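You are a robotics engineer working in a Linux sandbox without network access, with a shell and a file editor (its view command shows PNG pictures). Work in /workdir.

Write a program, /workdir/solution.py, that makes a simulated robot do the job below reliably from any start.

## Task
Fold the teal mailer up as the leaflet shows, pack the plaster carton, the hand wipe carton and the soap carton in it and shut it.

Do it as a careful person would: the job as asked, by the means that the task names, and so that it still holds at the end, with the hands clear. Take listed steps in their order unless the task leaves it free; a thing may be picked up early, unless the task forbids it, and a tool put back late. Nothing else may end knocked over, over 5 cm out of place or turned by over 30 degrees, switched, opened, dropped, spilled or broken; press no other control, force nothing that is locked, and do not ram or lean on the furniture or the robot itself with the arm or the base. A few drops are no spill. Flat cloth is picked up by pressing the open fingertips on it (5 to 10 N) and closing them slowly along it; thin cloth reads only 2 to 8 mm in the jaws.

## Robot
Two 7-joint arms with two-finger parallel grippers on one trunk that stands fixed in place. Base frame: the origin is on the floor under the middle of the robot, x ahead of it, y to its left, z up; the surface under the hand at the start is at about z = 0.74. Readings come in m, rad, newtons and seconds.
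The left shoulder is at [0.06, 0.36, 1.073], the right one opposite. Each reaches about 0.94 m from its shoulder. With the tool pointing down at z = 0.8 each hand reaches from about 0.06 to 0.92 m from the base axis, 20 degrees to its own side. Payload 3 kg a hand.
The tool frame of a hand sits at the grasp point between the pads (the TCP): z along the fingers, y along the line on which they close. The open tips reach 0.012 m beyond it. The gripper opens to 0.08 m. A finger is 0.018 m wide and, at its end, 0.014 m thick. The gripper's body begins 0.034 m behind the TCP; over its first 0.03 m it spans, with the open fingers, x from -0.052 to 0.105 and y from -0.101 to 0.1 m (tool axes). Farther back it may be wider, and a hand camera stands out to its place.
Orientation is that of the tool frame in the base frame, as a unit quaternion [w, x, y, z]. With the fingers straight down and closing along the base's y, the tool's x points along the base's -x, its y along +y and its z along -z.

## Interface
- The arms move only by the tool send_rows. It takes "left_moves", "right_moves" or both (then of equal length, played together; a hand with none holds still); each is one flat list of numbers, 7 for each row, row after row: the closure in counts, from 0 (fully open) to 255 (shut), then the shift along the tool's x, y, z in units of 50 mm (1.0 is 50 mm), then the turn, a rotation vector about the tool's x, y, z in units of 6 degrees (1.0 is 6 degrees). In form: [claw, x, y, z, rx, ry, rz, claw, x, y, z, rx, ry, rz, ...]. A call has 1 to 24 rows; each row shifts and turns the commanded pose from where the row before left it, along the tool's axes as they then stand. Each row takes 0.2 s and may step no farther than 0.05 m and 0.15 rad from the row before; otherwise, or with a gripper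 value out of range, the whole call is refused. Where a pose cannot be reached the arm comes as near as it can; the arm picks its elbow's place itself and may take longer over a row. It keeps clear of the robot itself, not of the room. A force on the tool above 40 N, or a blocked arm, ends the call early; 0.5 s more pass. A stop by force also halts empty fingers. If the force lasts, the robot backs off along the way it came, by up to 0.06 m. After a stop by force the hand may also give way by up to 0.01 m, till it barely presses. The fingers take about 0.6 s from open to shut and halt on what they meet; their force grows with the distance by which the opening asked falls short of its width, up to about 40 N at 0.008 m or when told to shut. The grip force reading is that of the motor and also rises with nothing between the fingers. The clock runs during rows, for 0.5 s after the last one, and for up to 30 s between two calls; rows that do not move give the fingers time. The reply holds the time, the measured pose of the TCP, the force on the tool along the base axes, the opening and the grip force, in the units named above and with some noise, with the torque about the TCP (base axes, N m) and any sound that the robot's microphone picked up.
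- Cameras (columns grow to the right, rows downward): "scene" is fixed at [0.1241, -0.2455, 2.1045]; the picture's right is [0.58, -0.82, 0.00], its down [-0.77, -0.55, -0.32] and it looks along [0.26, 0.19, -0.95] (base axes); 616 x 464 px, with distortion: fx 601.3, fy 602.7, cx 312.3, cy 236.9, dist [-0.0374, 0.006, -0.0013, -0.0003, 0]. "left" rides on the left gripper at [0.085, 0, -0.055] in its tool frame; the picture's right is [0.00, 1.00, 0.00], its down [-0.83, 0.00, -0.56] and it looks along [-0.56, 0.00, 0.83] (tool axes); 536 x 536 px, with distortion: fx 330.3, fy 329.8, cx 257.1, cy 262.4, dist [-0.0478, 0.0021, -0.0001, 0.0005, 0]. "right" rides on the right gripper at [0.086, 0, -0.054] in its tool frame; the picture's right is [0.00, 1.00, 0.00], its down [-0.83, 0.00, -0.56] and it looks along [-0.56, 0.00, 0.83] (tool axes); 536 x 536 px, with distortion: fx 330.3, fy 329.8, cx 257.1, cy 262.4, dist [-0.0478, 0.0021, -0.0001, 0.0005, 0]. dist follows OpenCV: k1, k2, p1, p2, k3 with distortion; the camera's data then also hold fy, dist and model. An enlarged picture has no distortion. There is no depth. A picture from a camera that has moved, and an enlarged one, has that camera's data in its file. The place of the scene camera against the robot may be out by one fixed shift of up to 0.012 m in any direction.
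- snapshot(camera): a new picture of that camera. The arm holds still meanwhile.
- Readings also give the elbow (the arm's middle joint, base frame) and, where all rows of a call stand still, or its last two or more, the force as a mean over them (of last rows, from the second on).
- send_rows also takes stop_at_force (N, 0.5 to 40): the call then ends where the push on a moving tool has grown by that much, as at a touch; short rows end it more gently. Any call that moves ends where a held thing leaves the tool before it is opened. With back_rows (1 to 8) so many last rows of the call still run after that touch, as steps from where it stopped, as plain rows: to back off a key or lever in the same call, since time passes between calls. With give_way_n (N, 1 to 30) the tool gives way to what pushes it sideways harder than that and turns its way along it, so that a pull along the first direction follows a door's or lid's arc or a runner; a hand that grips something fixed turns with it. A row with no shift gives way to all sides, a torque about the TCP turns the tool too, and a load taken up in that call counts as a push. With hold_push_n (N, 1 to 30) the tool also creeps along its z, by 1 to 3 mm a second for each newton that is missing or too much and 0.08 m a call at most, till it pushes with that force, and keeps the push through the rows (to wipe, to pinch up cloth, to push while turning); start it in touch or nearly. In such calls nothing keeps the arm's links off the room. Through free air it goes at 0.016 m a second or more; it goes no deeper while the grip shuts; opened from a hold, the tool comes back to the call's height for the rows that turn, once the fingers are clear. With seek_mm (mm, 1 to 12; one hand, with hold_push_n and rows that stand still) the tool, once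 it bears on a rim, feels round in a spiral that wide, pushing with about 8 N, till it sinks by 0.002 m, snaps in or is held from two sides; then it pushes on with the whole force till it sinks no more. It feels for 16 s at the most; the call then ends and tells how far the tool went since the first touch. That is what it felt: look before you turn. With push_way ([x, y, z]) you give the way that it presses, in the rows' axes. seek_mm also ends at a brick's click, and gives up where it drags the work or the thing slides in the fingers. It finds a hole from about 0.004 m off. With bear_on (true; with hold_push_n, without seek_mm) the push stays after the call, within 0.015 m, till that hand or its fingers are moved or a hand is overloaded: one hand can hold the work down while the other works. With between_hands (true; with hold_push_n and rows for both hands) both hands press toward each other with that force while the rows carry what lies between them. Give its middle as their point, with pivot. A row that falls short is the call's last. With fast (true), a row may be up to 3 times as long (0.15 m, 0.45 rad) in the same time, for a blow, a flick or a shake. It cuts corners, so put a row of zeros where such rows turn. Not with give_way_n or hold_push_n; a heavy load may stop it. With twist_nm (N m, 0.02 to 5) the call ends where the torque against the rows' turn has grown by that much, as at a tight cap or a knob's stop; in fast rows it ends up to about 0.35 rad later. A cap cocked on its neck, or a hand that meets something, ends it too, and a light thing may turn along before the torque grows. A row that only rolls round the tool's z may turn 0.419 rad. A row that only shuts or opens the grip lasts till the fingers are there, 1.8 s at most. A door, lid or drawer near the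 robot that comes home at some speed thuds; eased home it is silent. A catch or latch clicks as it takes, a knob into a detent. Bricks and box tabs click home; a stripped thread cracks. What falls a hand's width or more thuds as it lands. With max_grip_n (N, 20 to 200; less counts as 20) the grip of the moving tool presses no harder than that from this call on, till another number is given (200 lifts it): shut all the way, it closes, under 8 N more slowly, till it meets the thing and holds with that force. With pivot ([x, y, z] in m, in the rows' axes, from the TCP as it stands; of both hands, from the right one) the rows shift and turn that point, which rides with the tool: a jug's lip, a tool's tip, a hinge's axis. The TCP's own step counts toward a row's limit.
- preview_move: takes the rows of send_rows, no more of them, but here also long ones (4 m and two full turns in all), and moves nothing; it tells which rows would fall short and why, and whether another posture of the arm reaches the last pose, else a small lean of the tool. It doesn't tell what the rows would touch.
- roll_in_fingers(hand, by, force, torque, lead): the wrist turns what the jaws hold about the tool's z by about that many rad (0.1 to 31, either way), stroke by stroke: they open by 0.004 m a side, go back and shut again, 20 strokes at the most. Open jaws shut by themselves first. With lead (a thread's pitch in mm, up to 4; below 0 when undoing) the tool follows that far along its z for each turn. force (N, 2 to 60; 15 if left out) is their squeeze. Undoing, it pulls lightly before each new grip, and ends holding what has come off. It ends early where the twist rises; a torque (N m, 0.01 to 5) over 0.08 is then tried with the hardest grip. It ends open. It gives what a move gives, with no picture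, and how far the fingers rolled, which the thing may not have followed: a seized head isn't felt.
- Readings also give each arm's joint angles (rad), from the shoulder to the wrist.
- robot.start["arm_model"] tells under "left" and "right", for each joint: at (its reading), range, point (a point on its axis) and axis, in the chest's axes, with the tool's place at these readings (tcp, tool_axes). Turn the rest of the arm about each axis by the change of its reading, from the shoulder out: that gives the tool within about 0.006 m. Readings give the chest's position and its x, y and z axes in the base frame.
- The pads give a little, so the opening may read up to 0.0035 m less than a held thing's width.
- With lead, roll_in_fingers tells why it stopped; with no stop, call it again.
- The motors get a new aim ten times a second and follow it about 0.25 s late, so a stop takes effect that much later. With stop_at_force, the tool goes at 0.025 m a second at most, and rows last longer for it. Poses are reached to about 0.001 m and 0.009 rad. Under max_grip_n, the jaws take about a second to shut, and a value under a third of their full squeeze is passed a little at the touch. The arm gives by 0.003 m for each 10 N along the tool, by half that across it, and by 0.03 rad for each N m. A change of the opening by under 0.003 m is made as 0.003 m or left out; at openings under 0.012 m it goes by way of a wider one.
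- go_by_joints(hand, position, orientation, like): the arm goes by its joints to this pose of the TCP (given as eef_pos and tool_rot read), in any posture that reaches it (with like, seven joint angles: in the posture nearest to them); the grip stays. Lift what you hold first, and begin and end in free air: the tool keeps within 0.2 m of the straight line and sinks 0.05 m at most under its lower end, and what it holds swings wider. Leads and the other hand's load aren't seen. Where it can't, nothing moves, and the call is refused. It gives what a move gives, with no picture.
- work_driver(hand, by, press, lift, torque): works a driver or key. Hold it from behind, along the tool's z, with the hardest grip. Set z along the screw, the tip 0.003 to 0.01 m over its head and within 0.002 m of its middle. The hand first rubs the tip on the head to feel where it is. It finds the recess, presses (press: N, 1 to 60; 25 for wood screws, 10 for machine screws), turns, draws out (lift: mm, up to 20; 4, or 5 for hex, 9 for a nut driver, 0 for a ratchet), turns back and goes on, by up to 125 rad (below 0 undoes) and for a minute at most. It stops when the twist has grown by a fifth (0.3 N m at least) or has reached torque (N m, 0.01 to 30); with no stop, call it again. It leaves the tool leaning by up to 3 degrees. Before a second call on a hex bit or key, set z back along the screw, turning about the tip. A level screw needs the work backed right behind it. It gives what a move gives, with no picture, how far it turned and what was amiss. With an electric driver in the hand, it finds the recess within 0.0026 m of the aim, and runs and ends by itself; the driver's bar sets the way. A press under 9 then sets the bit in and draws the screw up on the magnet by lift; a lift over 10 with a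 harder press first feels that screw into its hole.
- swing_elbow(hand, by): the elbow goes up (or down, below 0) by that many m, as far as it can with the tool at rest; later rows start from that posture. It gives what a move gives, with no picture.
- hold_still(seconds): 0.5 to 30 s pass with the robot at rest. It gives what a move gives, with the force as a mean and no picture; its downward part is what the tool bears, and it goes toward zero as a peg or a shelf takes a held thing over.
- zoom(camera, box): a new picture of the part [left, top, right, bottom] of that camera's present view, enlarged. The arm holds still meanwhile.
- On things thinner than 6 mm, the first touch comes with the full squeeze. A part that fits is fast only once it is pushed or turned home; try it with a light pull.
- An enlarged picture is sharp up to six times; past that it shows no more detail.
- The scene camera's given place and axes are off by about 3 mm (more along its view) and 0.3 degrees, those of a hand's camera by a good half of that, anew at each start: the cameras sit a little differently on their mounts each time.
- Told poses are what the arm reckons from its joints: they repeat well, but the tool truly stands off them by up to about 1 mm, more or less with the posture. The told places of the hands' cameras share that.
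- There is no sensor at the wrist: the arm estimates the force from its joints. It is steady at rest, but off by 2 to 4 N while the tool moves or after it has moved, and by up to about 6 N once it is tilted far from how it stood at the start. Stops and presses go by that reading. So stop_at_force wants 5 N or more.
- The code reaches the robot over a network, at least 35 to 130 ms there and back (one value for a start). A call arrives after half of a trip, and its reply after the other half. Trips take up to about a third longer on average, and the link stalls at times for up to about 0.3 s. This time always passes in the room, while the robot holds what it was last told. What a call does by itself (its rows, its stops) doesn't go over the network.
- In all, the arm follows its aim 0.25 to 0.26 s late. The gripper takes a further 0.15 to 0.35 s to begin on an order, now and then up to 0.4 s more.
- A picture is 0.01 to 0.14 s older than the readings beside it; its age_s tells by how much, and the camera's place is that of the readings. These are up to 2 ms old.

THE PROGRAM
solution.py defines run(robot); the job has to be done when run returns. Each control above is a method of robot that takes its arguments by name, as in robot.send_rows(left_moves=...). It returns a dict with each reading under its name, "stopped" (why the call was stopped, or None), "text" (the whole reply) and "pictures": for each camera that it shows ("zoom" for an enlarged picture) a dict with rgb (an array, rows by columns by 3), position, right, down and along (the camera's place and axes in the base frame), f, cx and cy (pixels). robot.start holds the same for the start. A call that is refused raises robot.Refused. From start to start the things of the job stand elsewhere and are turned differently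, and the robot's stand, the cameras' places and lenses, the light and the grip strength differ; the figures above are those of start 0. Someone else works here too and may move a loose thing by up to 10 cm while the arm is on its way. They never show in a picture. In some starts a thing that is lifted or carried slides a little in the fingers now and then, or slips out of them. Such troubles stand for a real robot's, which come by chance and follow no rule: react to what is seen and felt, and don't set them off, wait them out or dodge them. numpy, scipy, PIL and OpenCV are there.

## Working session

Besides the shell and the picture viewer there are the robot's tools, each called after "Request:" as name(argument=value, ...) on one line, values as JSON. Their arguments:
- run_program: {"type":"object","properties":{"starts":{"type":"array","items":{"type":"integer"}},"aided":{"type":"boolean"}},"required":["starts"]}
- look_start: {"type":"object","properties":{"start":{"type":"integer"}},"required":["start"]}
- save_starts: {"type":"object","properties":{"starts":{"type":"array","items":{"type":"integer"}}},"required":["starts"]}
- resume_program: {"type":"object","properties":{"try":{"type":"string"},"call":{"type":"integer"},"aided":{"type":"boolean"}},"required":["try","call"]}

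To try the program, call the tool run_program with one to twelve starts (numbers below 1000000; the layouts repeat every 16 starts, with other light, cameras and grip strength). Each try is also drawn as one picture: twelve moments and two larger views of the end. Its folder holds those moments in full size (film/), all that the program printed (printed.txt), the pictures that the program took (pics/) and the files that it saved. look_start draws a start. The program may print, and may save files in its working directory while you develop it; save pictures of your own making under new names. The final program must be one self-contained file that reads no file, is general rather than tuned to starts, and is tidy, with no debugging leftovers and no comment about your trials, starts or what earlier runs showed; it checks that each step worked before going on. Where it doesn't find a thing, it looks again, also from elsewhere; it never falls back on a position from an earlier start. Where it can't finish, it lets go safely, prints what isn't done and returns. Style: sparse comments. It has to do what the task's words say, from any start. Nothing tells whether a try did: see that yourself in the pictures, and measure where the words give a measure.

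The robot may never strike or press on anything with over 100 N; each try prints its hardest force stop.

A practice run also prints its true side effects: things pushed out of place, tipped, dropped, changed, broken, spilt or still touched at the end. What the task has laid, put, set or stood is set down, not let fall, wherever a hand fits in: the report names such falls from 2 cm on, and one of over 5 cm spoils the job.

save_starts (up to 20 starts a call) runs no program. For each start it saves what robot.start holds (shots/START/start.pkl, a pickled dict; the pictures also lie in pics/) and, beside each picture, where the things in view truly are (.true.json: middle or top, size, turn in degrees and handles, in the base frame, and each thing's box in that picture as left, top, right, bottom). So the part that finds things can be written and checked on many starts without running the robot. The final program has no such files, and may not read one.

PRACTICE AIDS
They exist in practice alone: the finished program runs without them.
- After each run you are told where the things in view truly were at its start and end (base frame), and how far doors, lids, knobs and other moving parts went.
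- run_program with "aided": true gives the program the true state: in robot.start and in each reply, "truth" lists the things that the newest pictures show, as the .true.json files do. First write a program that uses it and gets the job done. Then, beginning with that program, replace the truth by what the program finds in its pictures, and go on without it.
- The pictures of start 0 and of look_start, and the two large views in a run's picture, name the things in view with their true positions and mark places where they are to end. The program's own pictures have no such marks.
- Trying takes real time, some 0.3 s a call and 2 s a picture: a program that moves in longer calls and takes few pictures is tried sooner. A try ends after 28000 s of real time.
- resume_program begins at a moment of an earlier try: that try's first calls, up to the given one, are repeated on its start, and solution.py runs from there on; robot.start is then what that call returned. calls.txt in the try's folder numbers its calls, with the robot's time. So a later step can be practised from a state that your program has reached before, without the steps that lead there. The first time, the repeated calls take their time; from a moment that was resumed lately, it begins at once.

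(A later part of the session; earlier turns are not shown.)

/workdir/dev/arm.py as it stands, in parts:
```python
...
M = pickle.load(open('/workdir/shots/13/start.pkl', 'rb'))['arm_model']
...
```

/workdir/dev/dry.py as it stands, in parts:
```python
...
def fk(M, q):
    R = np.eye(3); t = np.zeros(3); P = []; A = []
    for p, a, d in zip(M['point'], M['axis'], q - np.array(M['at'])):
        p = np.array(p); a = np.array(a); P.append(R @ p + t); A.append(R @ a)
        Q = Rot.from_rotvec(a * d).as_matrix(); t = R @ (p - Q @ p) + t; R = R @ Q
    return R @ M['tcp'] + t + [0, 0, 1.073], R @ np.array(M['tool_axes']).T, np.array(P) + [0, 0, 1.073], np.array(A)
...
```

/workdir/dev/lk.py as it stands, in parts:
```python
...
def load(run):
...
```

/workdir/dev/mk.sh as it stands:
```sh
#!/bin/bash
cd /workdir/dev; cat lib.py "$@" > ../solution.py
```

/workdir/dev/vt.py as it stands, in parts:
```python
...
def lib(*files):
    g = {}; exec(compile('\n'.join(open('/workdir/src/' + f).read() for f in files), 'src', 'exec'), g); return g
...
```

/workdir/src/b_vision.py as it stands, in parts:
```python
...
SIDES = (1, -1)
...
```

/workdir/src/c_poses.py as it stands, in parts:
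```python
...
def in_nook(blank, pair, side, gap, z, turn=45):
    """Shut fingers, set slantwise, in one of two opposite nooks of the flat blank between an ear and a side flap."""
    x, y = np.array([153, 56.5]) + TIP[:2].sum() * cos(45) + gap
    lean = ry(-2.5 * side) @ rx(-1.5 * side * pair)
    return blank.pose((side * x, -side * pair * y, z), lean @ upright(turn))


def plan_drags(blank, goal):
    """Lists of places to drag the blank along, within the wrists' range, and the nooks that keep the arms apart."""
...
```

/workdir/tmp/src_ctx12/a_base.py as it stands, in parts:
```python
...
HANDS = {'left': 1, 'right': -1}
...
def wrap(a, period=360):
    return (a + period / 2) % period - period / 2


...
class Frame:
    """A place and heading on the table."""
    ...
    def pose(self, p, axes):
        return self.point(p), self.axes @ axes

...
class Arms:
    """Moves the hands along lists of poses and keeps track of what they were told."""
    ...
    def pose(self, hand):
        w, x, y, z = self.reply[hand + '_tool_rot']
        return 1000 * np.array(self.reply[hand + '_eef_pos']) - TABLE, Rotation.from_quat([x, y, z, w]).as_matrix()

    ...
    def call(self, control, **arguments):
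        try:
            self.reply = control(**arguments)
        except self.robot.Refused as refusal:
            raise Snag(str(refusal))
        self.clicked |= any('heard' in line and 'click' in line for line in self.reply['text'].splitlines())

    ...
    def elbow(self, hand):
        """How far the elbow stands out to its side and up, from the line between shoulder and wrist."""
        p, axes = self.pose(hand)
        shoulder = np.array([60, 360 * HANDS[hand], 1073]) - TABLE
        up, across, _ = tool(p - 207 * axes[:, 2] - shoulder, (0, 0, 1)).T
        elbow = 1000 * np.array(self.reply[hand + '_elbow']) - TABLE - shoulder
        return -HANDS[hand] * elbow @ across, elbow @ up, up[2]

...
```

```bash
cd /workdir; cat runs/102_start7007/printed.txt | head -30; cat runs/102_start7007/looks.txt | cut -c1-200; tail -30 runs/102_start7007/moves.txt | cut -c1-420
```

```text
moving the blank: the right hand fell short
while letting go: the right hand fell short
trouble: the right hand fell short
while letting go: the right hand fell short
trouble: the right hand fell short
while letting go: the right hand fell short
trouble: the right hand fell short
while letting go: the right hand fell short
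not done: laying the blank ready, folding the front and back walls up, folding the ears in, rolling the side walls over, packing the cartons, folding the wings in, shutting the lid
look@47 t76 (655 26 84.9)  q0.95 4s
39 t67 park:985 r[-398  -72   49] e1.0 F[-2  0  1] o47
40 t69 park:986 r[-398  -72   23] e1.9 F[-3  1  0] o47
41 t70 park:987 r[-398  -72   22] e1.7 F[-3  0  0] o79
42 t71 park:988 r[-398  -71   91] e1.1 F[0 0 0] o79
44 t73 views:820 l[380 240 300] e0.3 F[0 0 1] o80 r[-399  -71  271] e1.8 F[-2  1  1] o79
45 t76 views:820 l[127 121 271] e1.1 F[0 0 0] o80 r[-147   96  272] e1.0 F[-3 -2  2] o79
48 t84 drag_blank:1041 l[178  81  63] e0.7 F[-2 -1  1] o0 r[-177  -82   65] e2.0 F[ 0 -2  1] o0
49 t84 drag_blank:1042 l[177  81  21] e0.4 F[ 0 -1  0] o0 r[-178  -82   22] e2.0 F[-1  0  1] o0
50 t87 drag_blank:1043 l[174  78  14] e0.4 F[-1  0  0] o0 r[-175  -78   15] e1.9 F[-1  0  2] o0
51 t92 drag_blank:1046 l[ 61 157  13] e0.9 F[ 0 -1 -1] o0 r[-282    7   13] e2.7 F[-1 -1  2] o0
52 t98 drag_blank:1046 l[35 73 13] e1.7 F[-1  0  0] o0 r[-334  124   14] e3.1 F[-2 -1  1] o0
53 t103 drag_blank:1046 l[-33  -3  13] e2.0 F[0 0 0] o0 r[-309  248   15] e3.6 F[-2 -1  1] o0
54 t106 drag_blank:1046 l[-73 -20  13] e2.6 F[0 0 0] o0 r[-277  290   15] e3.4 F[-2 -2  0] o0
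55 t107 drag_blank:1047 l[-66 -23  58] e45.2 F[-1  0 -1] o0 r[-284  295   52] e49.5 F[-1 -1  2] o0 | right hand out of reach, approached as far as the arm can: row 2 (row 2: the arm would meet the robot's body; short by 0.008 m and 0.0 rad)
56 t108 let_go:244 l[-66 -23  58] e0.6 F[-1  0  0] o0 r[-284  295   52] e0.2 F[-1 -1  2] o0
57 t112 let_go:252 l[-69 -20 271] e1.0 F[-2 -1 -2] o0 r[-284  295   52] e0.4 F[-1 -1  1] o0
58 t114 let_go:244 l[-69 -20 271] e0.8 F[-2 -1 -1] o0 r[-284  295   52] e0.4 F[-1 -1  1] o0
59 t114 let_go:252 r[-284  295   52] e218.2 F[-1 -1  1] o0 | right hand out of reach, approached as far as the arm can: row 1 (row 1: the arm would meet the robot's body; short by 0.014 m and 0.0 rad)
60 t115 views:820 l[-69 -20 271] e0.8 F[-2 -1 -1] o0 r[-284  295   52] e218.1 F[-1 -1  1] o0 | right hand out of reach, approached as far as the arm can: row 1 (row 1: the arm would meet the robot's body; short by 0.044 m and 0.0 rad)
61 t116 views:820 l[-69 -20 271] e0.0 F[-2 -1 -1] o0 r[-284  295   52] e218.1 F[-1 -1  1] o0 | right hand out of reach, approached as far as the arm can: row 1 (row 1: the arm would meet the robot's body; short by 0.044 m and 0.0 rad)
62 t118 let_go:244 l[-69 -20 271] e0.0 F[-2 -1 -1] o0 r[-284  295   52] e0.0 F[-1 -1  1] o0
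63 t118 let_go:252 r[-284  295   52] e218.2 F[-1 -1  1] o0 | right hand out of reach, approached as far as the arm can: row 1 (row 1: the arm would meet the robot's body; short by 0.014 m and 0.0 rad)
64 t119 views:820 l[-69 -20 271] e0.0 F[-2 -1 -1] o0 r[-284  295   52] e218.1 F[-1 -1  1] o0 | right hand out of reach, approached as far as the arm can: row 1 (row 1: the arm would meet the robot's body; short by 0.044 m and 0.0 rad)
65 t120 views:820 l[-69 -20 271] e0.0 F[-2 -1 -1] o0 r[-284  295   52] e218.1 F[-1  0  1] o0 | right hand out of reach, approached as far as the arm can: row 1 (row 1: the arm would meet the robot's body; short by 0.044 m and 0.0 rad)
66 t122 let_go:244 l[-69 -20 271] e0.0 F[-2 -1 -1] o0 r[-284  295   52] e0.0 F[-1 -1  0] o0
67 t122 let_go:252 r[-284  295   52] e218.2 F[-1 -1  1] o0 | right hand out of reach, approached as far as the arm can: row 1 (row 1: the arm would meet the robot's body; short by 0.014 m and 0.0 rad)
68 t123 views:820 l[-69 -20 271] e0.0 F[-2  0 -1] o0 r[-284  295   52] e218.1 F[-1 -1  1] o0 | right hand out of reach, approached as far as the arm can: row 1 (row 1: the arm would meet the robot's body; short by 0.044 m and 0.0 rad)
69 t124 views:820 l[-69 -20 271] e0.0 F[-2  0 -1] o0 r[-284  295   52] e218.1 F[-1 -1  1] o0 | right hand out of reach, approached as far as the arm can: row 1 (row 1: the arm would meet the robot's body; short by 0.044 m and 0.0 rad)
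70 t126 let_go:244 l[-69 -20 271] e0.0 F[-2  0 -1] o0 r[-284  295   52] e0.0 F[-1 -1  1] o0
71 t127 let_go:252 r[-284  295   52] e218.2 F[-1 -1  1] o0 | right hand out of reach, approached as far as the arm can: row 1 (row 1: the arm would meet the robot's body; short by 0.014 m and 0.0 rad)
```

```bash
cd /workdir; tail -8 runs/102_start7012/looks.txt | cut -c1-200; grep -n "reach\b\|out of reach" runs/102_start7012/moves.txt | grep "out of reach" | cut -c1-500 | head -12
```

```text
look@212 t466 (533 -111 -91.0)  q0.94 2s
look@219 t486 (533 -111 -91.0)  q0.94 3s
look@226 t506 (533 -111 -91.0)  q0.94 2s
look@232 t523 (533 -111 -91.0)  q0.94 2s
look@235 t527 (533 -111 -91.0)  q0.94 2s
look@242 t545 (533 -111 -91.0)  q0.94 5s
look@248 t566 (533 -111 -91.0)  q0.94 2s
look@255 t584 (533 -111 -91.0)  q0.94 2s
157:191 t415 hold_tuck:1237 l[-53 186 271] e43.4 F[1 1 0] o60 r[252  -5 269] e172.4 F[-1  0  0] o0 | left hand out of reach, approached as far as the arm can: row 12 (row 12: the arm is stretched; short by 0.01 m and 0.017 rad)
159:193 t424 hold_tuck:1237 l[-57 188 271] e43.6 F[3 1 0] o60 r[250  -4 270] e173.2 F[ 0 -1  1] o0 | left hand out of reach, approached as far as the arm can: row 12 (row 12: the arm is stretched; short by 0.008 m and 0.0 rad)
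161:197 t434 hold_tuck:1237 l[-55 188 272] e43.8 F[3 1 0] o60 r[251  -4 270] e173.0 F[-1  0  0] o0 | left hand out of reach, approached as far as the arm can: row 12 (row 12: the arm is stretched; short by 0.008 m and 0.017 rad)
163:199 t441 hold_tuck:1237 l[-55 188 272] e43.9 F[0 1 1] o60 r[251  -4 271] e174.3 F[-1 -2  2] o0 | left hand out of reach, approached as far as the arm can: row 12 (row 12: the arm is stretched; short by 0.009 m and 0.0 rad)
165:203 t450 hold_tuck:1237 l[-54 187 270] e42.1 F[ 2  0 -1] o60 r[250  -5 270] e173.4 F[-1 -1  0] o0 | left hand out of reach, approached as far as the arm can: row 12 (row 12: the arm is stretched; short by 0.007 m and 0.017 rad)
167:205 t457 hold_tuck:1237 l[-55 188 271] e42.6 F[2 1 1] o60 r[251  -3 270] e174.1 F[ 0 -2  0] o0 | left hand out of reach, approached as far as the arm can: row 12 (row 12: the arm is stretched; short by 0.007 m and 0.0 rad)
171:213 t472 hold_tuck:1237 l[-52 187 272] e44.2 F[2 0 0] o60 r[251  -5 270] e174.6 F[-2  0  1] o0 | left hand out of reach, approached as far as the arm can: row 12 (row 12: the arm is stretched; short by 0.008 m and 0.017 rad)
173:215 t480 hold_tuck:1237 l[-57 189 270] e42.5 F[3 1 1] o60 r[250  -4 271] e174.8 F[ 0 -1  0] o0 | left hand out of reach, approached as far as the arm can: row 12 (row 12: the arm is stretched; short by 0.007 m and 0.0 rad)
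176:220 t493 hold_tuck:1237 l[-52 185 272] e44.4 F[2 1 1] o60 r[251  -4 269] e173.9 F[-1  0  0] o0 | left hand out of reach, approached as far as the arm can: row 12 (row 12: the arm is stretched; short by 0.008 m and 0.017 rad)
178:222 t500 hold_tuck:1237 l[-56 188 270] e41.6 F[2 1 0] o60 r[251  -4 271] e175.3 F[ 0 -1  1] o0 | left hand out of reach, approached as far as the arm can: row 12 (row 12: the arm is stretched; short by 0.008 m and 0.0 rad)
181:227 t511 hold_tuck:1237 l[-54 188 272] e43.7 F[3 0 1] o60 r[252  -5 270] e174.2 F[-2  0  0] o0 | left hand out of reach, approached as far as the arm can: row 12 (row 12: the arm is stretched; short by 0.008 m and 0.017 rad)
183:229 t519 hold_tuck:1237 l[-57 188 271] e42.5 F[2 0 1] o60 r[251  -4 270] e174.8 F[-1  0  1] o0 | left hand out of reach, approached as far as the arm can: row 12 (row 12: the arm is stretched; short by 0.009 m and 0.0 rad)
```

```bash
cd /workdir; cat dev/arm.py dev/q7.py dev/room.py; cat dev/st.sh; cat dev/dry2.py | head -60
```

```text
import pickle, numpy as np
from scipy.spatial.transform import Rotation as Rot
from dry import fk
M = pickle.load(open('/workdir/shots/13/start.pkl', 'rb'))['arm_model']
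M['right']['range'][6] = [-2.07694, 3.64774]
SG = {'left': 1, 'right': -1}
def swivel(h, P):
    S, E, W = P[0], P[3], P[4]; n = (W - S) / np.linalg.norm(W - S); up = np.array([0, 0, 1.]) - n * n[2]; up /= np.linalg.norm(up)
    return np.arctan2((E - S) @ np.cross(up, n) * SG[h], (E - S) @ up)
def ik(h, p, R, sw, q=None):
    q = np.array([-0.9, 0.6, 1.5, 2.2, -0.5, 1.0, 0.0]) if q is None else q.copy()
    def err(q):
        x, Q, P, A = fk(M[h], q); return np.r_[p - x, Rot.from_matrix(R @ Q.T).as_rotvec() * 0.3, (np.radians(sw) - swivel(h, P)) * 0.2], x, P, A
    for i in range(60):
        e, x, P, A = err(q)
        if np.linalg.norm(e) < 2e-4: break
        js = [(e[6] - err(q + 1e-4 * np.eye(7)[k])[0][6]) / 1e-4 for k in range(7)]
        J = np.vstack([np.cross(A, x - P).T, A.T * 0.3, js]); d = J.T @ np.linalg.solve(J @ J.T + 2e-4 * np.eye(7), e); q = q + d * min(1, 0.4 / abs(d).max())
    lo, hi = np.array(M[h]['range']).T; q[6] = (q[6] - (lo[6] + hi[6]) / 2 + np.pi) % (2 * np.pi) - np.pi + (lo[6] + hi[6]) / 2
    return q, np.linalg.norm(e), np.minimum(q - lo, hi - q)
def caps(h, q):
    x, Q, P, A = fk(M[h], q); E, W = P[3], P[4]; f = A[4] * np.sign(A[4] @ (W - E)); n = -SG[h] * A[5]; z = Q[:, 2]
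    return {'upper': (P[0], P[2], .065), 'elbow': (E - .06 * A[3], E + .06 * A[3], .06), 'fore': (W - .38 * f, W - .22 * f, .06), 'brk': (W - .18 * f + .065 * n, W + .085 * n, .04), 'w6': (W - .01 * n, W + .085 * n, .048), 'w7': (x - .26 * z, x - .12 * z, .048)}
def segd(a, b, c, d):
    t = np.linspace(0, 1, 12)[:, None]; return np.linalg.norm((a + t * (b - a))[:, None] - (c + t * (d - c))[None], axis=2).min()
def gap(ql, qr):
    return min((round(1000 * (segd(a[0], a[1], b[0], b[1]) - a[2] - b[2])), m, n) for m, a in caps('left', ql).items() for n, b in caps('right', qr).items())
import sys, json, glob; sys.path.insert(0, '/workdir/dev')
from vt import *
import arm
G = lib('a_base.py', 'b_vision.py', 'c_poses.py', 'd_job.py'); globals().update(G)
E = [-580,-530,-530,-530,-580,-430,-480,-480,-530,-360,-430,-360,-380,-480,-480,-480]
AZ = eval(sys.argv[1])
for n in range(16):
    T = {}
    for f in glob.glob('/workdir/shots/%d/pics/*.true.json' % n):
        d = json.load(open(f)); T.update({t['name']: t for t in (d if isinstance(d, list) else d.get('things') or d.get('truth'))})
    t = T['teal mailer']; box = Frame(1000 * t['centre'][0], 1000 * t['centre'][1], t['yaw'])
    mid = np.clip(E[n] + 400, -110, 0); flat = Frame(510, mid - 50, -20); o = ''
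    for pair, places in plan_drags(box, flat):
        box = places[0]
        sides = dict(zip(HANDS, sorted(SIDES, key=lambda side: -in_nook(box, pair, side, 0, 0)[0][1])))
        tot = sum(wrap(b.yaw - a.yaw) for a, b in zip(places, places[1:])); yaw = box.yaw + tot / 2
        turns = {hand: 45 + 90 * round((azimuth - yaw - 45) / 90) for hand, azimuth in zip(HANDS, AZ)}
        o += ' | turn %4.0f' % tot
        for h in HANDS:
            q7 = []; mar = []
            for sw in (45, 70):
                q = None
                for pl in places[::2] + places[-1:]:
                    p, R = in_nook(pl, pair, sides[h], 2, 13.3, turns[h]); q, e, m = arm.ik(h, (p + TABLE) / 1000, R, sw, q); q7.append(q[6]); mar.append(m)
            mar = np.array(mar).min(0)
            o += '  %s az %3.0f..%3.0f q7 %.1f..%.1f m7 %.2f m%d %.2f' % (h[0], (places[0].yaw + turns[h]) % 360, (places[0].yaw + tot + turns[h]) % 360, min(q7), max(q7), mar[6], mar[:6].argmin() + 1, mar[:6].min())
    print(n, o)
import sys, json, glob; sys.path.insert(0, '/workdir/dev')
from vt import *
G = lib('a_base.py', 'b_vision.py', 'c_poses.py', 'd_job.py'); globals().update(G)
E = [-580,-530,-530,-530,-580,-430,-480,-480,-530,-360,-430,-360,-380,-480,-480,-480]
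for n in range(16):
    T = {}
    for f in glob.glob('/workdir/shots/%d/pics/*.true.json' % n):
        d = json.load(open(f)); T.update({t['name']: t for t in (d if isinstance(d, list) else d.get('things') or d.get('truth'))})
    F = lambda t: Frame(1000 * t['centre'][0], 1000 * t['centre'][1], t['yaw'])
    if not all(k in T for k in (*CARTONS, 'teal mailer')): print(n, 'missing'); continue
    j = Job.__new__(Job); j.mailer = Mailer(F(T['teal mailer'])); j.cartons = {k: F(T[k]) for k in CARTONS}; j.span = E[n], E[n] + 800
    mid = np.clip(np.mean(j.span), -110, 0); j.flat, j.facing = Frame(510, mid - 50, -20), Frame(530, mid, -90); moved = []
    j.park = lambda name, spot: (j.cartons.update({name: spot}), moved.append(name[0])); j.make_room(); R = j.working_room()
    print(n, ''.join(moved), ['%s %d %d c%d' % (k[0], *f.origin[:2], clearance(R, k, f)) for k, f in j.cartons.items()])
    if n in (9, 11):
        f = j.cartons['hand wipe carton']; d = np.linalg.norm(np.maximum(np.abs(f.local(R)[:, :2]) - [42.5, 24], 0), axis=1); k = d.argsort()[:4]; print(len(R), k, R[k], d[k])
#!/bin/bash
# st.sh RUNPREFIX: stops, shortfalls, remarks and vision errors
cd /workdir/runs
for d in $1*; do echo "== $d: $(tail -1 $d/printed.txt | cut -c1-100) looks $(wc -l < $d/looks.txt)"; grep "STOP\| | " $d/moves.txt | grep -v "| heard: click" | sed 's/the force on the tool passed its limit//; s/(the reading.*//; s/approached as far as the arm can//' | cut -c1-${W:-210}; grep -E "LOST|ERR.* [A-Za-z]+[+-][0-9]" $d/looks.txt | cut -c1-160; done
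"""Dry run of the job with expected folds in place of looks."""
import sys, json; sys.path.insert(0, '/workdir/dev')
from vt import *
import dry, geo, lib as L0
G = lib('a_base.py', 'b_vision.py', 'c_poses.py', 'd_job.py'); globals().update(G)
KEY = {'front': 'F', 'back': 'B', 'lid': 'Lid', 'tuck': 'T'}
for s, e in ((1, 'r'), (-1, 'l')): KEY.update({('front ear', s): e + 'fe', ('back ear', s): e + 'be', ('wing', s): e + 'w', ('outer', s): e + 'o', ('top', s): e + 't', ('inner', s): e + 'i'})
class R(dry.Fake):
    def send_rows(s, **kw):
        j = s.job; s.F = L0.Frame(j.box.origin / 1000, j.box.yaw); s.card = {KEY[k]: v for k, v in j.fold.items()}
        r = super().send_rows(**kw); r['text'] = 'heard: click'
        for h in HANDS:
            if s.width and r[h + '_opening'] < 0.001 and h + '_moves' in kw: r[h + '_opening'] = s.width / 1000
        return r
    def go_by_joints(s, hand, position, orientation, like): s.put(hand, np.array(position), L0.quat(orientation)); return dict(s.d)
    def swing_elbow(s, **k): return dict(s.d)
def go(n, mute):
    T = {}
    for c in ('scene', 'left', 'right'): T.update({t['name']: t for t in json.load(open('/workdir/shots/%d/pics/000_%s.true.json' % (n, c)))['things']})
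    fr = lambda t: Frame(1000 * t['centre'][0], 1000 * t['centre'][1], t['yaw'])
    r = R(n); r.mute = mute; r.width = 0; j = r.job = Job(r); j.mailer = Mailer(fr(T['teal mailer'])); j.cartons = {k: fr(T[k]) for k in CARTONS}
    right = [-580, -530, -530, -530, -580, -430, -480, -480, -530, -360, -430, -360, -380, -530, -480, -480][n]; j.span = right, right + 800
    j.view = lambda h: None; j.arms.elbows_out = lambda: None
    def look(*c): r.width = 0; j.views(j.look_poses())
    j.look = look; j.find = lambda *a: None; j.find_packed = lambda *a: None
    def fc(name, views, span, bottom=0): r.width = CARTONS[name][1]; return (j.cartons[name], 0.5 if not bottom else 9)
    G['find_carton'] = fc
    for h, p in j.survey_poses().items(): j.arms.unfold(h, p)
    return j, r
if __name__ == '__main__':
    if sys.argv[1] == 'park':
        for n in range(16):
            j, r = go(n, True); old = dict(j.cartons); m = np.clip(np.mean(j.span), -110, 0); flat, facing = Frame(510, m - 50, -20), Frame(530, m, -90)
            room = j.working_room(flat, facing); j.make_room(room)
            print(n, [(p, round(pl[-1].yaw)) for p, pl in plan_drags(j.box, flat)], *['%s%s%.0f' % (k[0], '' if old[k] is v else v.origin[:2].astype(int), clearance(room, k, v)) for k, v in j.cartons.items()])
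    else:
        j, r = go(int(sys.argv[1]), False); j.fold_up(); j.fill(); j.shut(); print(r.d['clock'])
```

```bash
cd /workdir; cat dev/res.py dev/b.sh src/mk.sh src/x_raw.py src/x_exp.py; head -60 runs/102_start7007/calls.txt | tail -16 | cut -c1-150; python3 - <<'E'
import json,glob
for n in range(16):
    T={}
    for f in glob.glob('/workdir/shots/%d/pics/*.true.json' % n):
        d=json.load(open(f)); T.update({t['name']:t for t in d['things']})
    print(n,[(k,[round(1000*c) for c in t['centre'][:2]],round(t.get('yaw',0))) for k,t in T.items() if 'mailer ' not in k and 'carton' not in k])
E
```

```text
"""res.py RUN CALL: write src/r_state.py for resuming at the look that ends at CALL."""
import sys, pickle
run, call = sys.argv[1], int(sys.argv[2])
looks = pickle.load(open('/workdir/runs/%s/log.pkl' % run, 'rb'))['looks']
l = [l for l in looks if l['shots'][-1] <= call][-1]
best = l.get('found') or l['true']
st = dict(mounts={h: [float(x) for x in v] for h, v in l['mounts'].items()}, span=[float(s) for s in l['span']], cartons={n: [float(x) for x in v] for n, v in l['cartons'].items()},
          prior=[float(x) for x in best[:3]] + [{k: float(v) for k, v in best[3].items()}], n=call)
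open('/workdir/src/r_state.py', 'w').write('RESUME = ' + repr(st) + '\n'); print(l['shots'], st['prior'][:3])
src/mk.sh a_base.py b_vision.py c_poses.py d_job.py e_run.py r_state.py z_dev.py
#!/bin/bash
cd /workdir/src; python3 - "$@" <<'PY'
import sys
open('../solution.py', 'w').write('\n\n'.join(open(f).read().strip('\n') + '\n' for f in sys.argv[1:]))
PY
def run(robot):
    r = robot.start; print([l for l in r['text'].split('\n') if any(k in l for k in ('pos', 'contact', 'opening', 'grasp', 'stopped', 'heard'))])
    T = {}
    for c in ('scene', 'right', 'left'): T.update({t['name']: t for t in robot.snapshot(camera=c)['truth']})
    print([(n[12:], t.get('now'), t.get('tilt')) if n != 'teal mailer' else (t['centre'], t['tilt']) for n, t in T.items() if 'teal' in n])
def EXP(job, spy):
    pair, places = plan_drags(job.box, job.flat)[0]
    sides = dict(zip(HANDS, sorted(SIDES, key=lambda side: -in_nook(job.box, pair, side, 0, 0)[0][1])))
    yaw = job.box.yaw + sum(wrap(b.yaw - a.yaw) for a, b in zip(places, places[1:])) / 2
    turns = {hand: 45 + 90 * round((azimuth - yaw - 45) / 90) for hand, azimuth in zip(HANDS, (135, 205))}
    A = job.arms
    def show(tag):
        r = A.reply
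        print(tag, *['%s %s F%s o%.1f q%s' % (h[0], A.pose(h)[0], A.force(h), A.opening(h), np.round(100 * np.array(r[h + '_joint angles'])).astype(int)) for h in ('left',)], 1000 * np.array(r['left_elbow']), r['stopped'])
    print(job.robot.start['arm_model']['left']['range'] if 'arm_model' in job.robot.start else '', turns)
    show('start')
    d = [np.linalg.norm(in_nook(p, pair, sides['left'], 2, 13.3, turns['left'])[0] - A.pose('left')[0]) for p in places]
    k = int(np.argmin(d)); print(k, len(places), d[k])
    ways = A.rows({h: [in_nook(p, pair, sides[h], 2, A.pose(h)[0][2] - 0.3, turns[h]) for p in places[k + 1:]] for h in HANDS}, 7)
    for i in range(0, len(ways['left']), 2):
        A.send({h: w[i:i + 2] for h, w in ways.items()}); show(i)
45 76.0 s send_rows
46 76.2 s snapshot
47 76.4 s snapshot
48 83.5 s send_rows
49 84.5 s send_rows
50 86.6 s send_rows
51 92.0 s send_rows
52 97.5 s send_rows
53 102.9 s send_rows
54 105.5 s send_rows
55 106.6 s send_rows
56 108.2 s hold_still
57 111.8 s send_rows
58 113.5 s hold_still
59 114.3 s send_rows
60 115.1 s send_rows
0 [('teal mailer', [519, -82], 75)]
1 [('teal mailer', [543, -48], 116)]
2 [('teal mailer', [531, -167], 8)]
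3 [('teal mailer', [466, -84], -95)]
4 [('teal mailer', [492, -251], -71)]
5 [('teal mailer', [537, 24], -98)]
6 [('teal mailer', [467, -154], 28)]
7 [('teal mailer', [449, -73], -60)]
8 [('teal mailer', [533, -64], 48)]
9 [('teal mailer', [554, 95], 179), ('folded staff t-shirt', [489, 588], -89)]
10 [('teal mailer', [510, 30], -59)]
11 [('teal mailer', [522, 83], -87)]
12 [('teal mailer', [569, 90], -17)]
13 [('teal mailer', [502, -188], -4)]
14 [('teal mailer', [499, 3], -126)]
15 [('teal mailer', [655, 27], 85)]
```

```bash
cd /workdir; cat > src/x_probe.py <<'E'
def run(robot):
    A = Arms(robot); np.set_printoptions(precision=2, suppress=True, linewidth=200)
    def show(tag):
        r = A.reply; print(tag, A.pose('right')[0], np.array(r['right_joint angles']), 1000 * np.array(r['right_elbow']), np.array(A.elbow('right')), r['stopped'])
    def pv(tag, d):
        p, axes = A.pose('right'); m = axes.T @ np.array(d) / 50
        t = robot.preview_move(right_moves=[255.0, *map(float, m), 0.0, 0.0, 0.0])['text']; print('   ', tag, t[:400].replace('\n', ' '))
    show('start')
    for d in ((0, 0, 200), (30, 0, 100), (60, 0, 200), (30, 0, 0), (0, 0, 10), (0, -30, 30), (0, 30, 30)): pv(d, d)
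    for by in (0.05, -0.1):
        try: A.call(robot.swing_elbow, hand='right', by=by); show(by)
        except Snag as s: print(s)
        for d in ((0, 0, 200), (60, 0, 200)): pv(d, d)
E
src/mk.sh a_base.py x_probe.py
```

```text
(no output)
```

Request:
resume_program(try="102_start7007", call=57)

```text
start 7007: the program ran to its end; ended at 115 s after 13 calls; force stops 0; side effects: none; picture: runs/103_start7007/film.png
truly, at the start (base frame, m): teal mailer middle [0.655, 0.027, 0.741], turned 85.0 degrees; plaster carton middle [0.376, -0.29, 0.748], turned -79.0 degrees; teal mailer inside top [0.651, 0.027, 0.743], turned 85.0 degrees; hand wipe carton middle [0.555, -0.274, 0.748], turned -132.0 degrees; soap carton middle [0.409, 0.231, 0.748], turned 110.0 degrees; teal mailer left lid wing middle [0.47, -0.068, 0.741], turned to 0.0 degrees (shut 90.0, open 0.0); teal mailer right back ear middle [0.581, 0.158, 0.741], turned to 0.0 degrees (shut 90.0, open 0.0); teal mailer left back ear middle [0.558, -0.089, 0.741], turned to 0.0 degrees (shut 90.0, open 0.0); teal mailer right outer wall middle [0.667, 0.156, 0.741], turned to -0.0 degrees (shut 90.0, open 0.0); teal mailer left inner wall middle [0.638, -0.167, 0.741], turned to 0.0 degrees (shut 90.0, open 0.0); teal mailer right wall top middle [0.67, 0.188, 0.741], turned to 0.0 degrees (shut 90.0, open 0.0); teal mailer right lid wing middle [0.491, 0.153, 0.741], turned to 0.0 degrees (shut 90.0, open 0.0); teal mailer right inner wall middle [0.673, 0.22, 0.741], turned to 0.0 degrees (shut 90.0, open 0.0); teal mailer left wall top middle [0.64, -0.135, 0.741], turned to 0.0 degrees (shut 90.0, open 0.0); teal mailer back wall middle [0.568, 0.035, 0.741], turned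 to -0.0 degrees (shut 90.0, open 0.0); teal mailer left outer wall middle [0.643, -0.103, 0.741], turned to -0.0 degrees (shut 90.0, open 0.0)
truly, at the end (base frame, m): teal mailer middle [0.509, -0.135, 0.742], turned 6.0 degrees; plaster carton middle [0.391, -0.421, 0.748], turned -180.0 degrees; teal mailer inside top [0.508, -0.131, 0.743], turned 6.0 degrees; hand wipe carton middle [0.691, -0.376, 0.748], turned 180.0 degrees; soap carton middle [0.409, 0.231, 0.748], turned 110.0 degrees; teal mailer left front ear middle [0.394, -0.234, 0.742], turned to 0.1 degrees (shut 90.0, open 0.0); teal mailer left inner wall middle [0.315, -0.155, 0.742], turned to 0.1 degrees (shut 90.0, open 0.0); teal mailer left wall top middle [0.347, -0.152, 0.742], turned to -0.1 degrees (shut 90.0, open 0.0); teal mailer left outer wall middle [0.379, -0.148, 0.742], turned to 0.0 degrees (shut 90.0, open 0.0); teal mailer left back ear middle [0.377, -0.061, 0.742], turned to 0.0 degrees (shut 90.0, open 0.0); teal mailer front wall middle [0.517, -0.223, 0.742], turned to 0.0 degrees (shut 90.0, open 0.0); teal mailer back wall middle [0.5, -0.048, 0.742], turned to -0.0 degrees (shut 90.0, open 0.0); teal mailer left lid wing middle [0.381, 0.028, 0.742], turned to 0.0 degrees (shut 90.0, open 0.0); teal mailer right back ear middle [0.623, -0.037, 0.742], turned to 0.0 degrees (shut 90.0, open 0.0); teal mailer right wall top middle [0.67, -0.119, 0.742], turned to -0.1 degrees (shut 90.0, open 0.0); teal mailer right inner wall middle [0.702, -0.116, 0.742], turned to 0.1 degrees (shut 90.0, open 0.0)
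truly, parts that move: teal mailer left lid wing turns from 90 (shut) to 0 (open) degrees: 0 at the start, 0 to 0 on the way, 0 at the end; teal mailer right back ear turns from 90 (shut) to 0 (open) degrees: 0 at the start, 0 to 0.1 on the way, 0 at the end; teal mailer left back ear turns from 90 (shut) to 0 (open) degrees: 0 at the start, 0 to 0 on the way, 0 at the end; teal mailer right outer wall turns from 90 (shut) to 0 (open) degrees: -0 at the start, -0 to -0 on the way, 0 at the end; teal mailer left inner wall turns from 90 (shut) to 0 (open) degrees: 0 at the start, 0 to 0.1 on the way, 0.1 at the end; teal mailer right wall top turns from 90 (shut) to 0 (open) degrees: 0 at the start, -0.1 to 0 on the way, -0.1 at the end; teal mailer right lid wing turns from 90 (shut) to 0 (open) degrees: 0 at the start, 0 to 0 on the way, 0 at the end; teal mailer right inner wall turns from 90 (shut) to 0 (open) degrees: 0 at the start, 0 to 0.1 on the way, 0.1 at the end
start [ 336.  -229.8   52. ] [-1.47  1.54  1.31  2.83 -1.77  1.5   2.07] [ 172.  -666.9 1060.1] [325.16 -19.83   0.97] None
    (0, 0, 200) right hand would fall short: row 1 (row 1: the arm would meet the robot's body; short by 0.2 m and 0.0 rad; another posture of the arm reaches the last pose)
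    (30, 0, 100) right hand would fall short: row 1 (row 1: the arm would meet the robot's body; short by 0.104 m and 0.0 rad; another posture of the arm reaches the last pose)
    (60, 0, 200) right hand would fall short: row 1 (row 1: the arm would meet the robot's body; short by 0.209 m and 0.0 rad; another posture of the arm reaches the last pose)
    (30, 0, 0) every row is in reach
    (0, 0, 10) right hand would fall short: row 1 (row 1: the arm would meet the robot's body; short by 0.01 m and 0.0 rad; another posture of the arm reaches the last pose)
    (0, -30, 30) right hand would fall short: row 1 (row 1: the arm would meet the robot's body; short by 0.042 m and 0.0 rad; another posture of the arm reaches the last pose)
    (0, 30, 30) right hand would fall short: row 1 (row 1: the arm would meet the robot's body; short by 0.04 m and 0.0 rad; another posture of the arm reaches the last pose)
0.05 [ 336.  -229.8   52. ] [-1.47  1.54  1.31  2.83 -1.77  1.5   2.07] [ 172.  -666.9 1060.1] [325.16 -19.83   0.97] None
    (0, 0, 200) right hand would fall short: row 1 (row 1: the arm would meet the robot's body; short by 0.2 m and 0.0 rad; another posture of the arm reaches the last pose)
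    (60, 0, 200) right hand would fall short: row 1 (row 1: the arm would meet the robot's body; short by 0.209 m and 0.0 rad; another posture of the arm reaches the last pose)
-0.1 [ 336. -230.   52.] [-1.52  1.72  1.29  2.84 -1.85  1.67  2.03] [ 155.1 -664.1 1002.1] [315.35 -79.46   0.97] None
    (0, 0, 200) right hand would fall short: row 1 (row 1: the arm would meet the robot's body; short by 0.2 m and 0.0 rad; another posture of the arm reaches the last pose)
    (60, 0, 200) right hand would fall short: row 1 (row 1: the arm would meet the robot's body; short by 0.208 m and 0.0 rad; another posture of the arm reaches the last pose)
```

```bash
cd /workdir; cat > dev/rr.py <<'E'
import sys, json, glob; sys.path.insert(0, '/workdir/dev')
from vt import *
G = lib('a_base.py', 'b_vision.py', 'c_poses.py', 'd_job.py'); globals().update(G)
E = [-580,-530,-530,-530,-580,-430,-480,-480,-530,-360,-430,-360,-380,-480,-480,-480]
for n in range(16):
    T = {}
    for f in glob.glob('/workdir/shots/%d/pics/*.true.json' % n):
        d = json.load(open(f)); T.update({t['name']: t for t in d['things']})
    t = T['teal mailer']; box = Frame(1000 * t['centre'][0], 1000 * t['centre'][1], t['yaw'])
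    mid = np.clip(E[n] + 400, -110, 0); flat = Frame(510, mid - 50, -20); o = ''
    for pair, places in plan_drags(box, flat):
        box = places[0]
        sides = dict(zip(HANDS, sorted(SIDES, key=lambda side: -in_nook(box, pair, side, 0, 0)[0][1])))
        tot = sum(wrap(b.yaw - a.yaw) for a, b in zip(places, places[1:]))
        o += ' | turn %4.0f' % tot
        for h in HANDS:
            P = np.array([in_nook(pl, pair, sides[h], 2, 13.3)[0] for pl in places]); r = np.hypot(P[:, 0] - 60, P[:, 1] - 360 * HANDS[h])
            o += '  %s r %3.0f..%3.0f (end %3.0f) xmin %3.0f' % (h[0], r.min(), r.max(), r[-1], P[:, 0].min())
    print('%2d' % n, o)
E
python3 dev/rr.py; python3 - <<'E'
import sys; sys.path.insert(0,'/workdir/dev')
import arm, numpy as np
from dry import fk
for h in ('left','right'):
    q=np.array(arm.M[h]['at']); x,Q,P,A=fk(arm.M[h],q); print(np.round(arm.M[h]['range'],2).tolist()); print(np.round(P,3), x)
    for q4 in (0,0.1,0.2,0.3,0.4,0.5,0.6,0.8,1.0,2.7,2.83):
        q[3]=q4; x,Q,P,A=fk(arm.M[h],q); print(q4, round(np.linalg.norm(P[5]-P[1]),3), end='; ')
    print(np.linalg.norm(x-P[5]))
E
```

```text
 0  | turn  -79  l r 502..766 (end 766) xmin 491  r r 293..524 (end 293) xmin 320 | turn  -16  l r 484..514 (end 502) xmin 331  r r 561..612 (end 590) xmin 617
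 1  | turn  -80  l r 445..667 (end 667) xmin 401  r r 381..654 (end 381) xmin 438 | turn  -40  l r 667..766 (end 766) xmin 627  r r 293..381 (end 293) xmin 320 | turn  -16  l r 484..514 (end 502) xmin 331  r r 561..612 (end 590) xmin 617
 2  | turn  -12  l r 741..766 (end 766) xmin 667  r r 293..326 (end 293) xmin 320 | turn  -16  l r 484..514 (end 502) xmin 331  r r 561..612 (end 590) xmin 617
 3  | turn   75  l r 470..569 (end 502) xmin 346  r r 310..590 (end 590) xmin 356
 4  | turn   51  l r 470..617 (end 502) xmin 346  r r 376..590 (end 590) xmin 433
 5  | turn   78  l r 415..601 (end 443) xmin 346  r r 339..605 (end 605) xmin 348
 6  | turn  -32  l r 639..748 (end 748) xmin 583  r r 297..360 (end 308) xmin 320 | turn  -16  l r 461..488 (end 479) xmin 331  r r 566..618 (end 594) xmin 617
 7  | turn   40  l r 443..479 (end 479) xmin 346  r r 419..594 (end 594) xmin 470
 8  | turn  -52  l r 586..766 (end 766) xmin 592  r r 293..431 (end 293) xmin 320 | turn  -16  l r 484..514 (end 502) xmin 331  r r 561..612 (end 590) xmin 617
 9  | turn   80  l r 383..694 (end 383) xmin 405  r r 397..500 (end 467) xmin 328 | turn   81  l r 395..529 (end 422) xmin 347  r r 355..613 (end 613) xmin 340
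10  | turn   39  l r 415..450 (end 443) xmin 346  r r 433..605 (end 605) xmin 477
11  | turn   67  l r 395..537 (end 422) xmin 346  r r 369..613 (end 613) xmin 379
12  | turn   -3  l r 396..422 (end 422) xmin 375  r r 613..729 (end 613) xmin 645
13  | turn  -16  l r 461..538 (end 479) xmin 331  r r 566..618 (end 594) xmin 617
14  | turn   80  l r 451..655 (end 451) xmin 395  r r 308..471 (end 471) xmin 294 | turn   26  l r 449..479 (end 479) xmin 346  r r 471..594 (end 594) xmin 526
15  | turn  -80  l r 510..731 (end 731) xmin 495  r r 313..687 (end 313) xmin 341 | turn  -25  l r 461..510 (end 479) xmin 328  r r 566..644 (end 594) xmin 617
[[-2.86, 2.86], [-1.73, 1.73], [-2.86, 2.86], [0.1, 3.04], [-2.86, 2.86], [-0.58, 3.12], [-3.65, 2.08]]
[[0.06  0.36  1.073]
 [0.06  0.36  1.073]
 [0.053 0.364 1.389]
 [0.119 0.316 1.391]
 [0.411 0.105 1.234]
 [0.411 0.105 1.234]
 [0.482 0.053 1.127]] [0.4823 0.0531 1.0273]
0 0.7; 0.1 0.707; 0.2 0.713; 0.3 0.717; 0.4 0.719; 0.5 0.719; 0.6 0.718; 0.8 0.709; 1.0 0.694; 2.7 0.321; 2.83 0.28; 0.224933879173414
[[-2.86, 2.86], [-1.73, 1.73], [-2.86, 2.86], [0.1, 3.04], [-2.86, 2.86], [-0.58, 3.12], [-2.08, 3.65]]
[[ 0.06  -0.36   1.073]
 [ 0.06  -0.36   1.073]
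 [-0.034 -0.35   1.374]
 [ 0.044 -0.357  1.399]
 [ 0.377 -0.386  1.193]
 [ 0.377 -0.386  1.193]
 [ 0.465 -0.394  1.086]] [ 0.4647 -0.394   0.9861]
0 0.7; 0.1 0.707; 0.2 0.713; 0.3 0.717; 0.4 0.719; 0.5 0.719; 0.6 0.718; 0.8 0.709; 1.0 0.694; 2.7 0.321; 2.83 0.28; 0.22491147147266644
```

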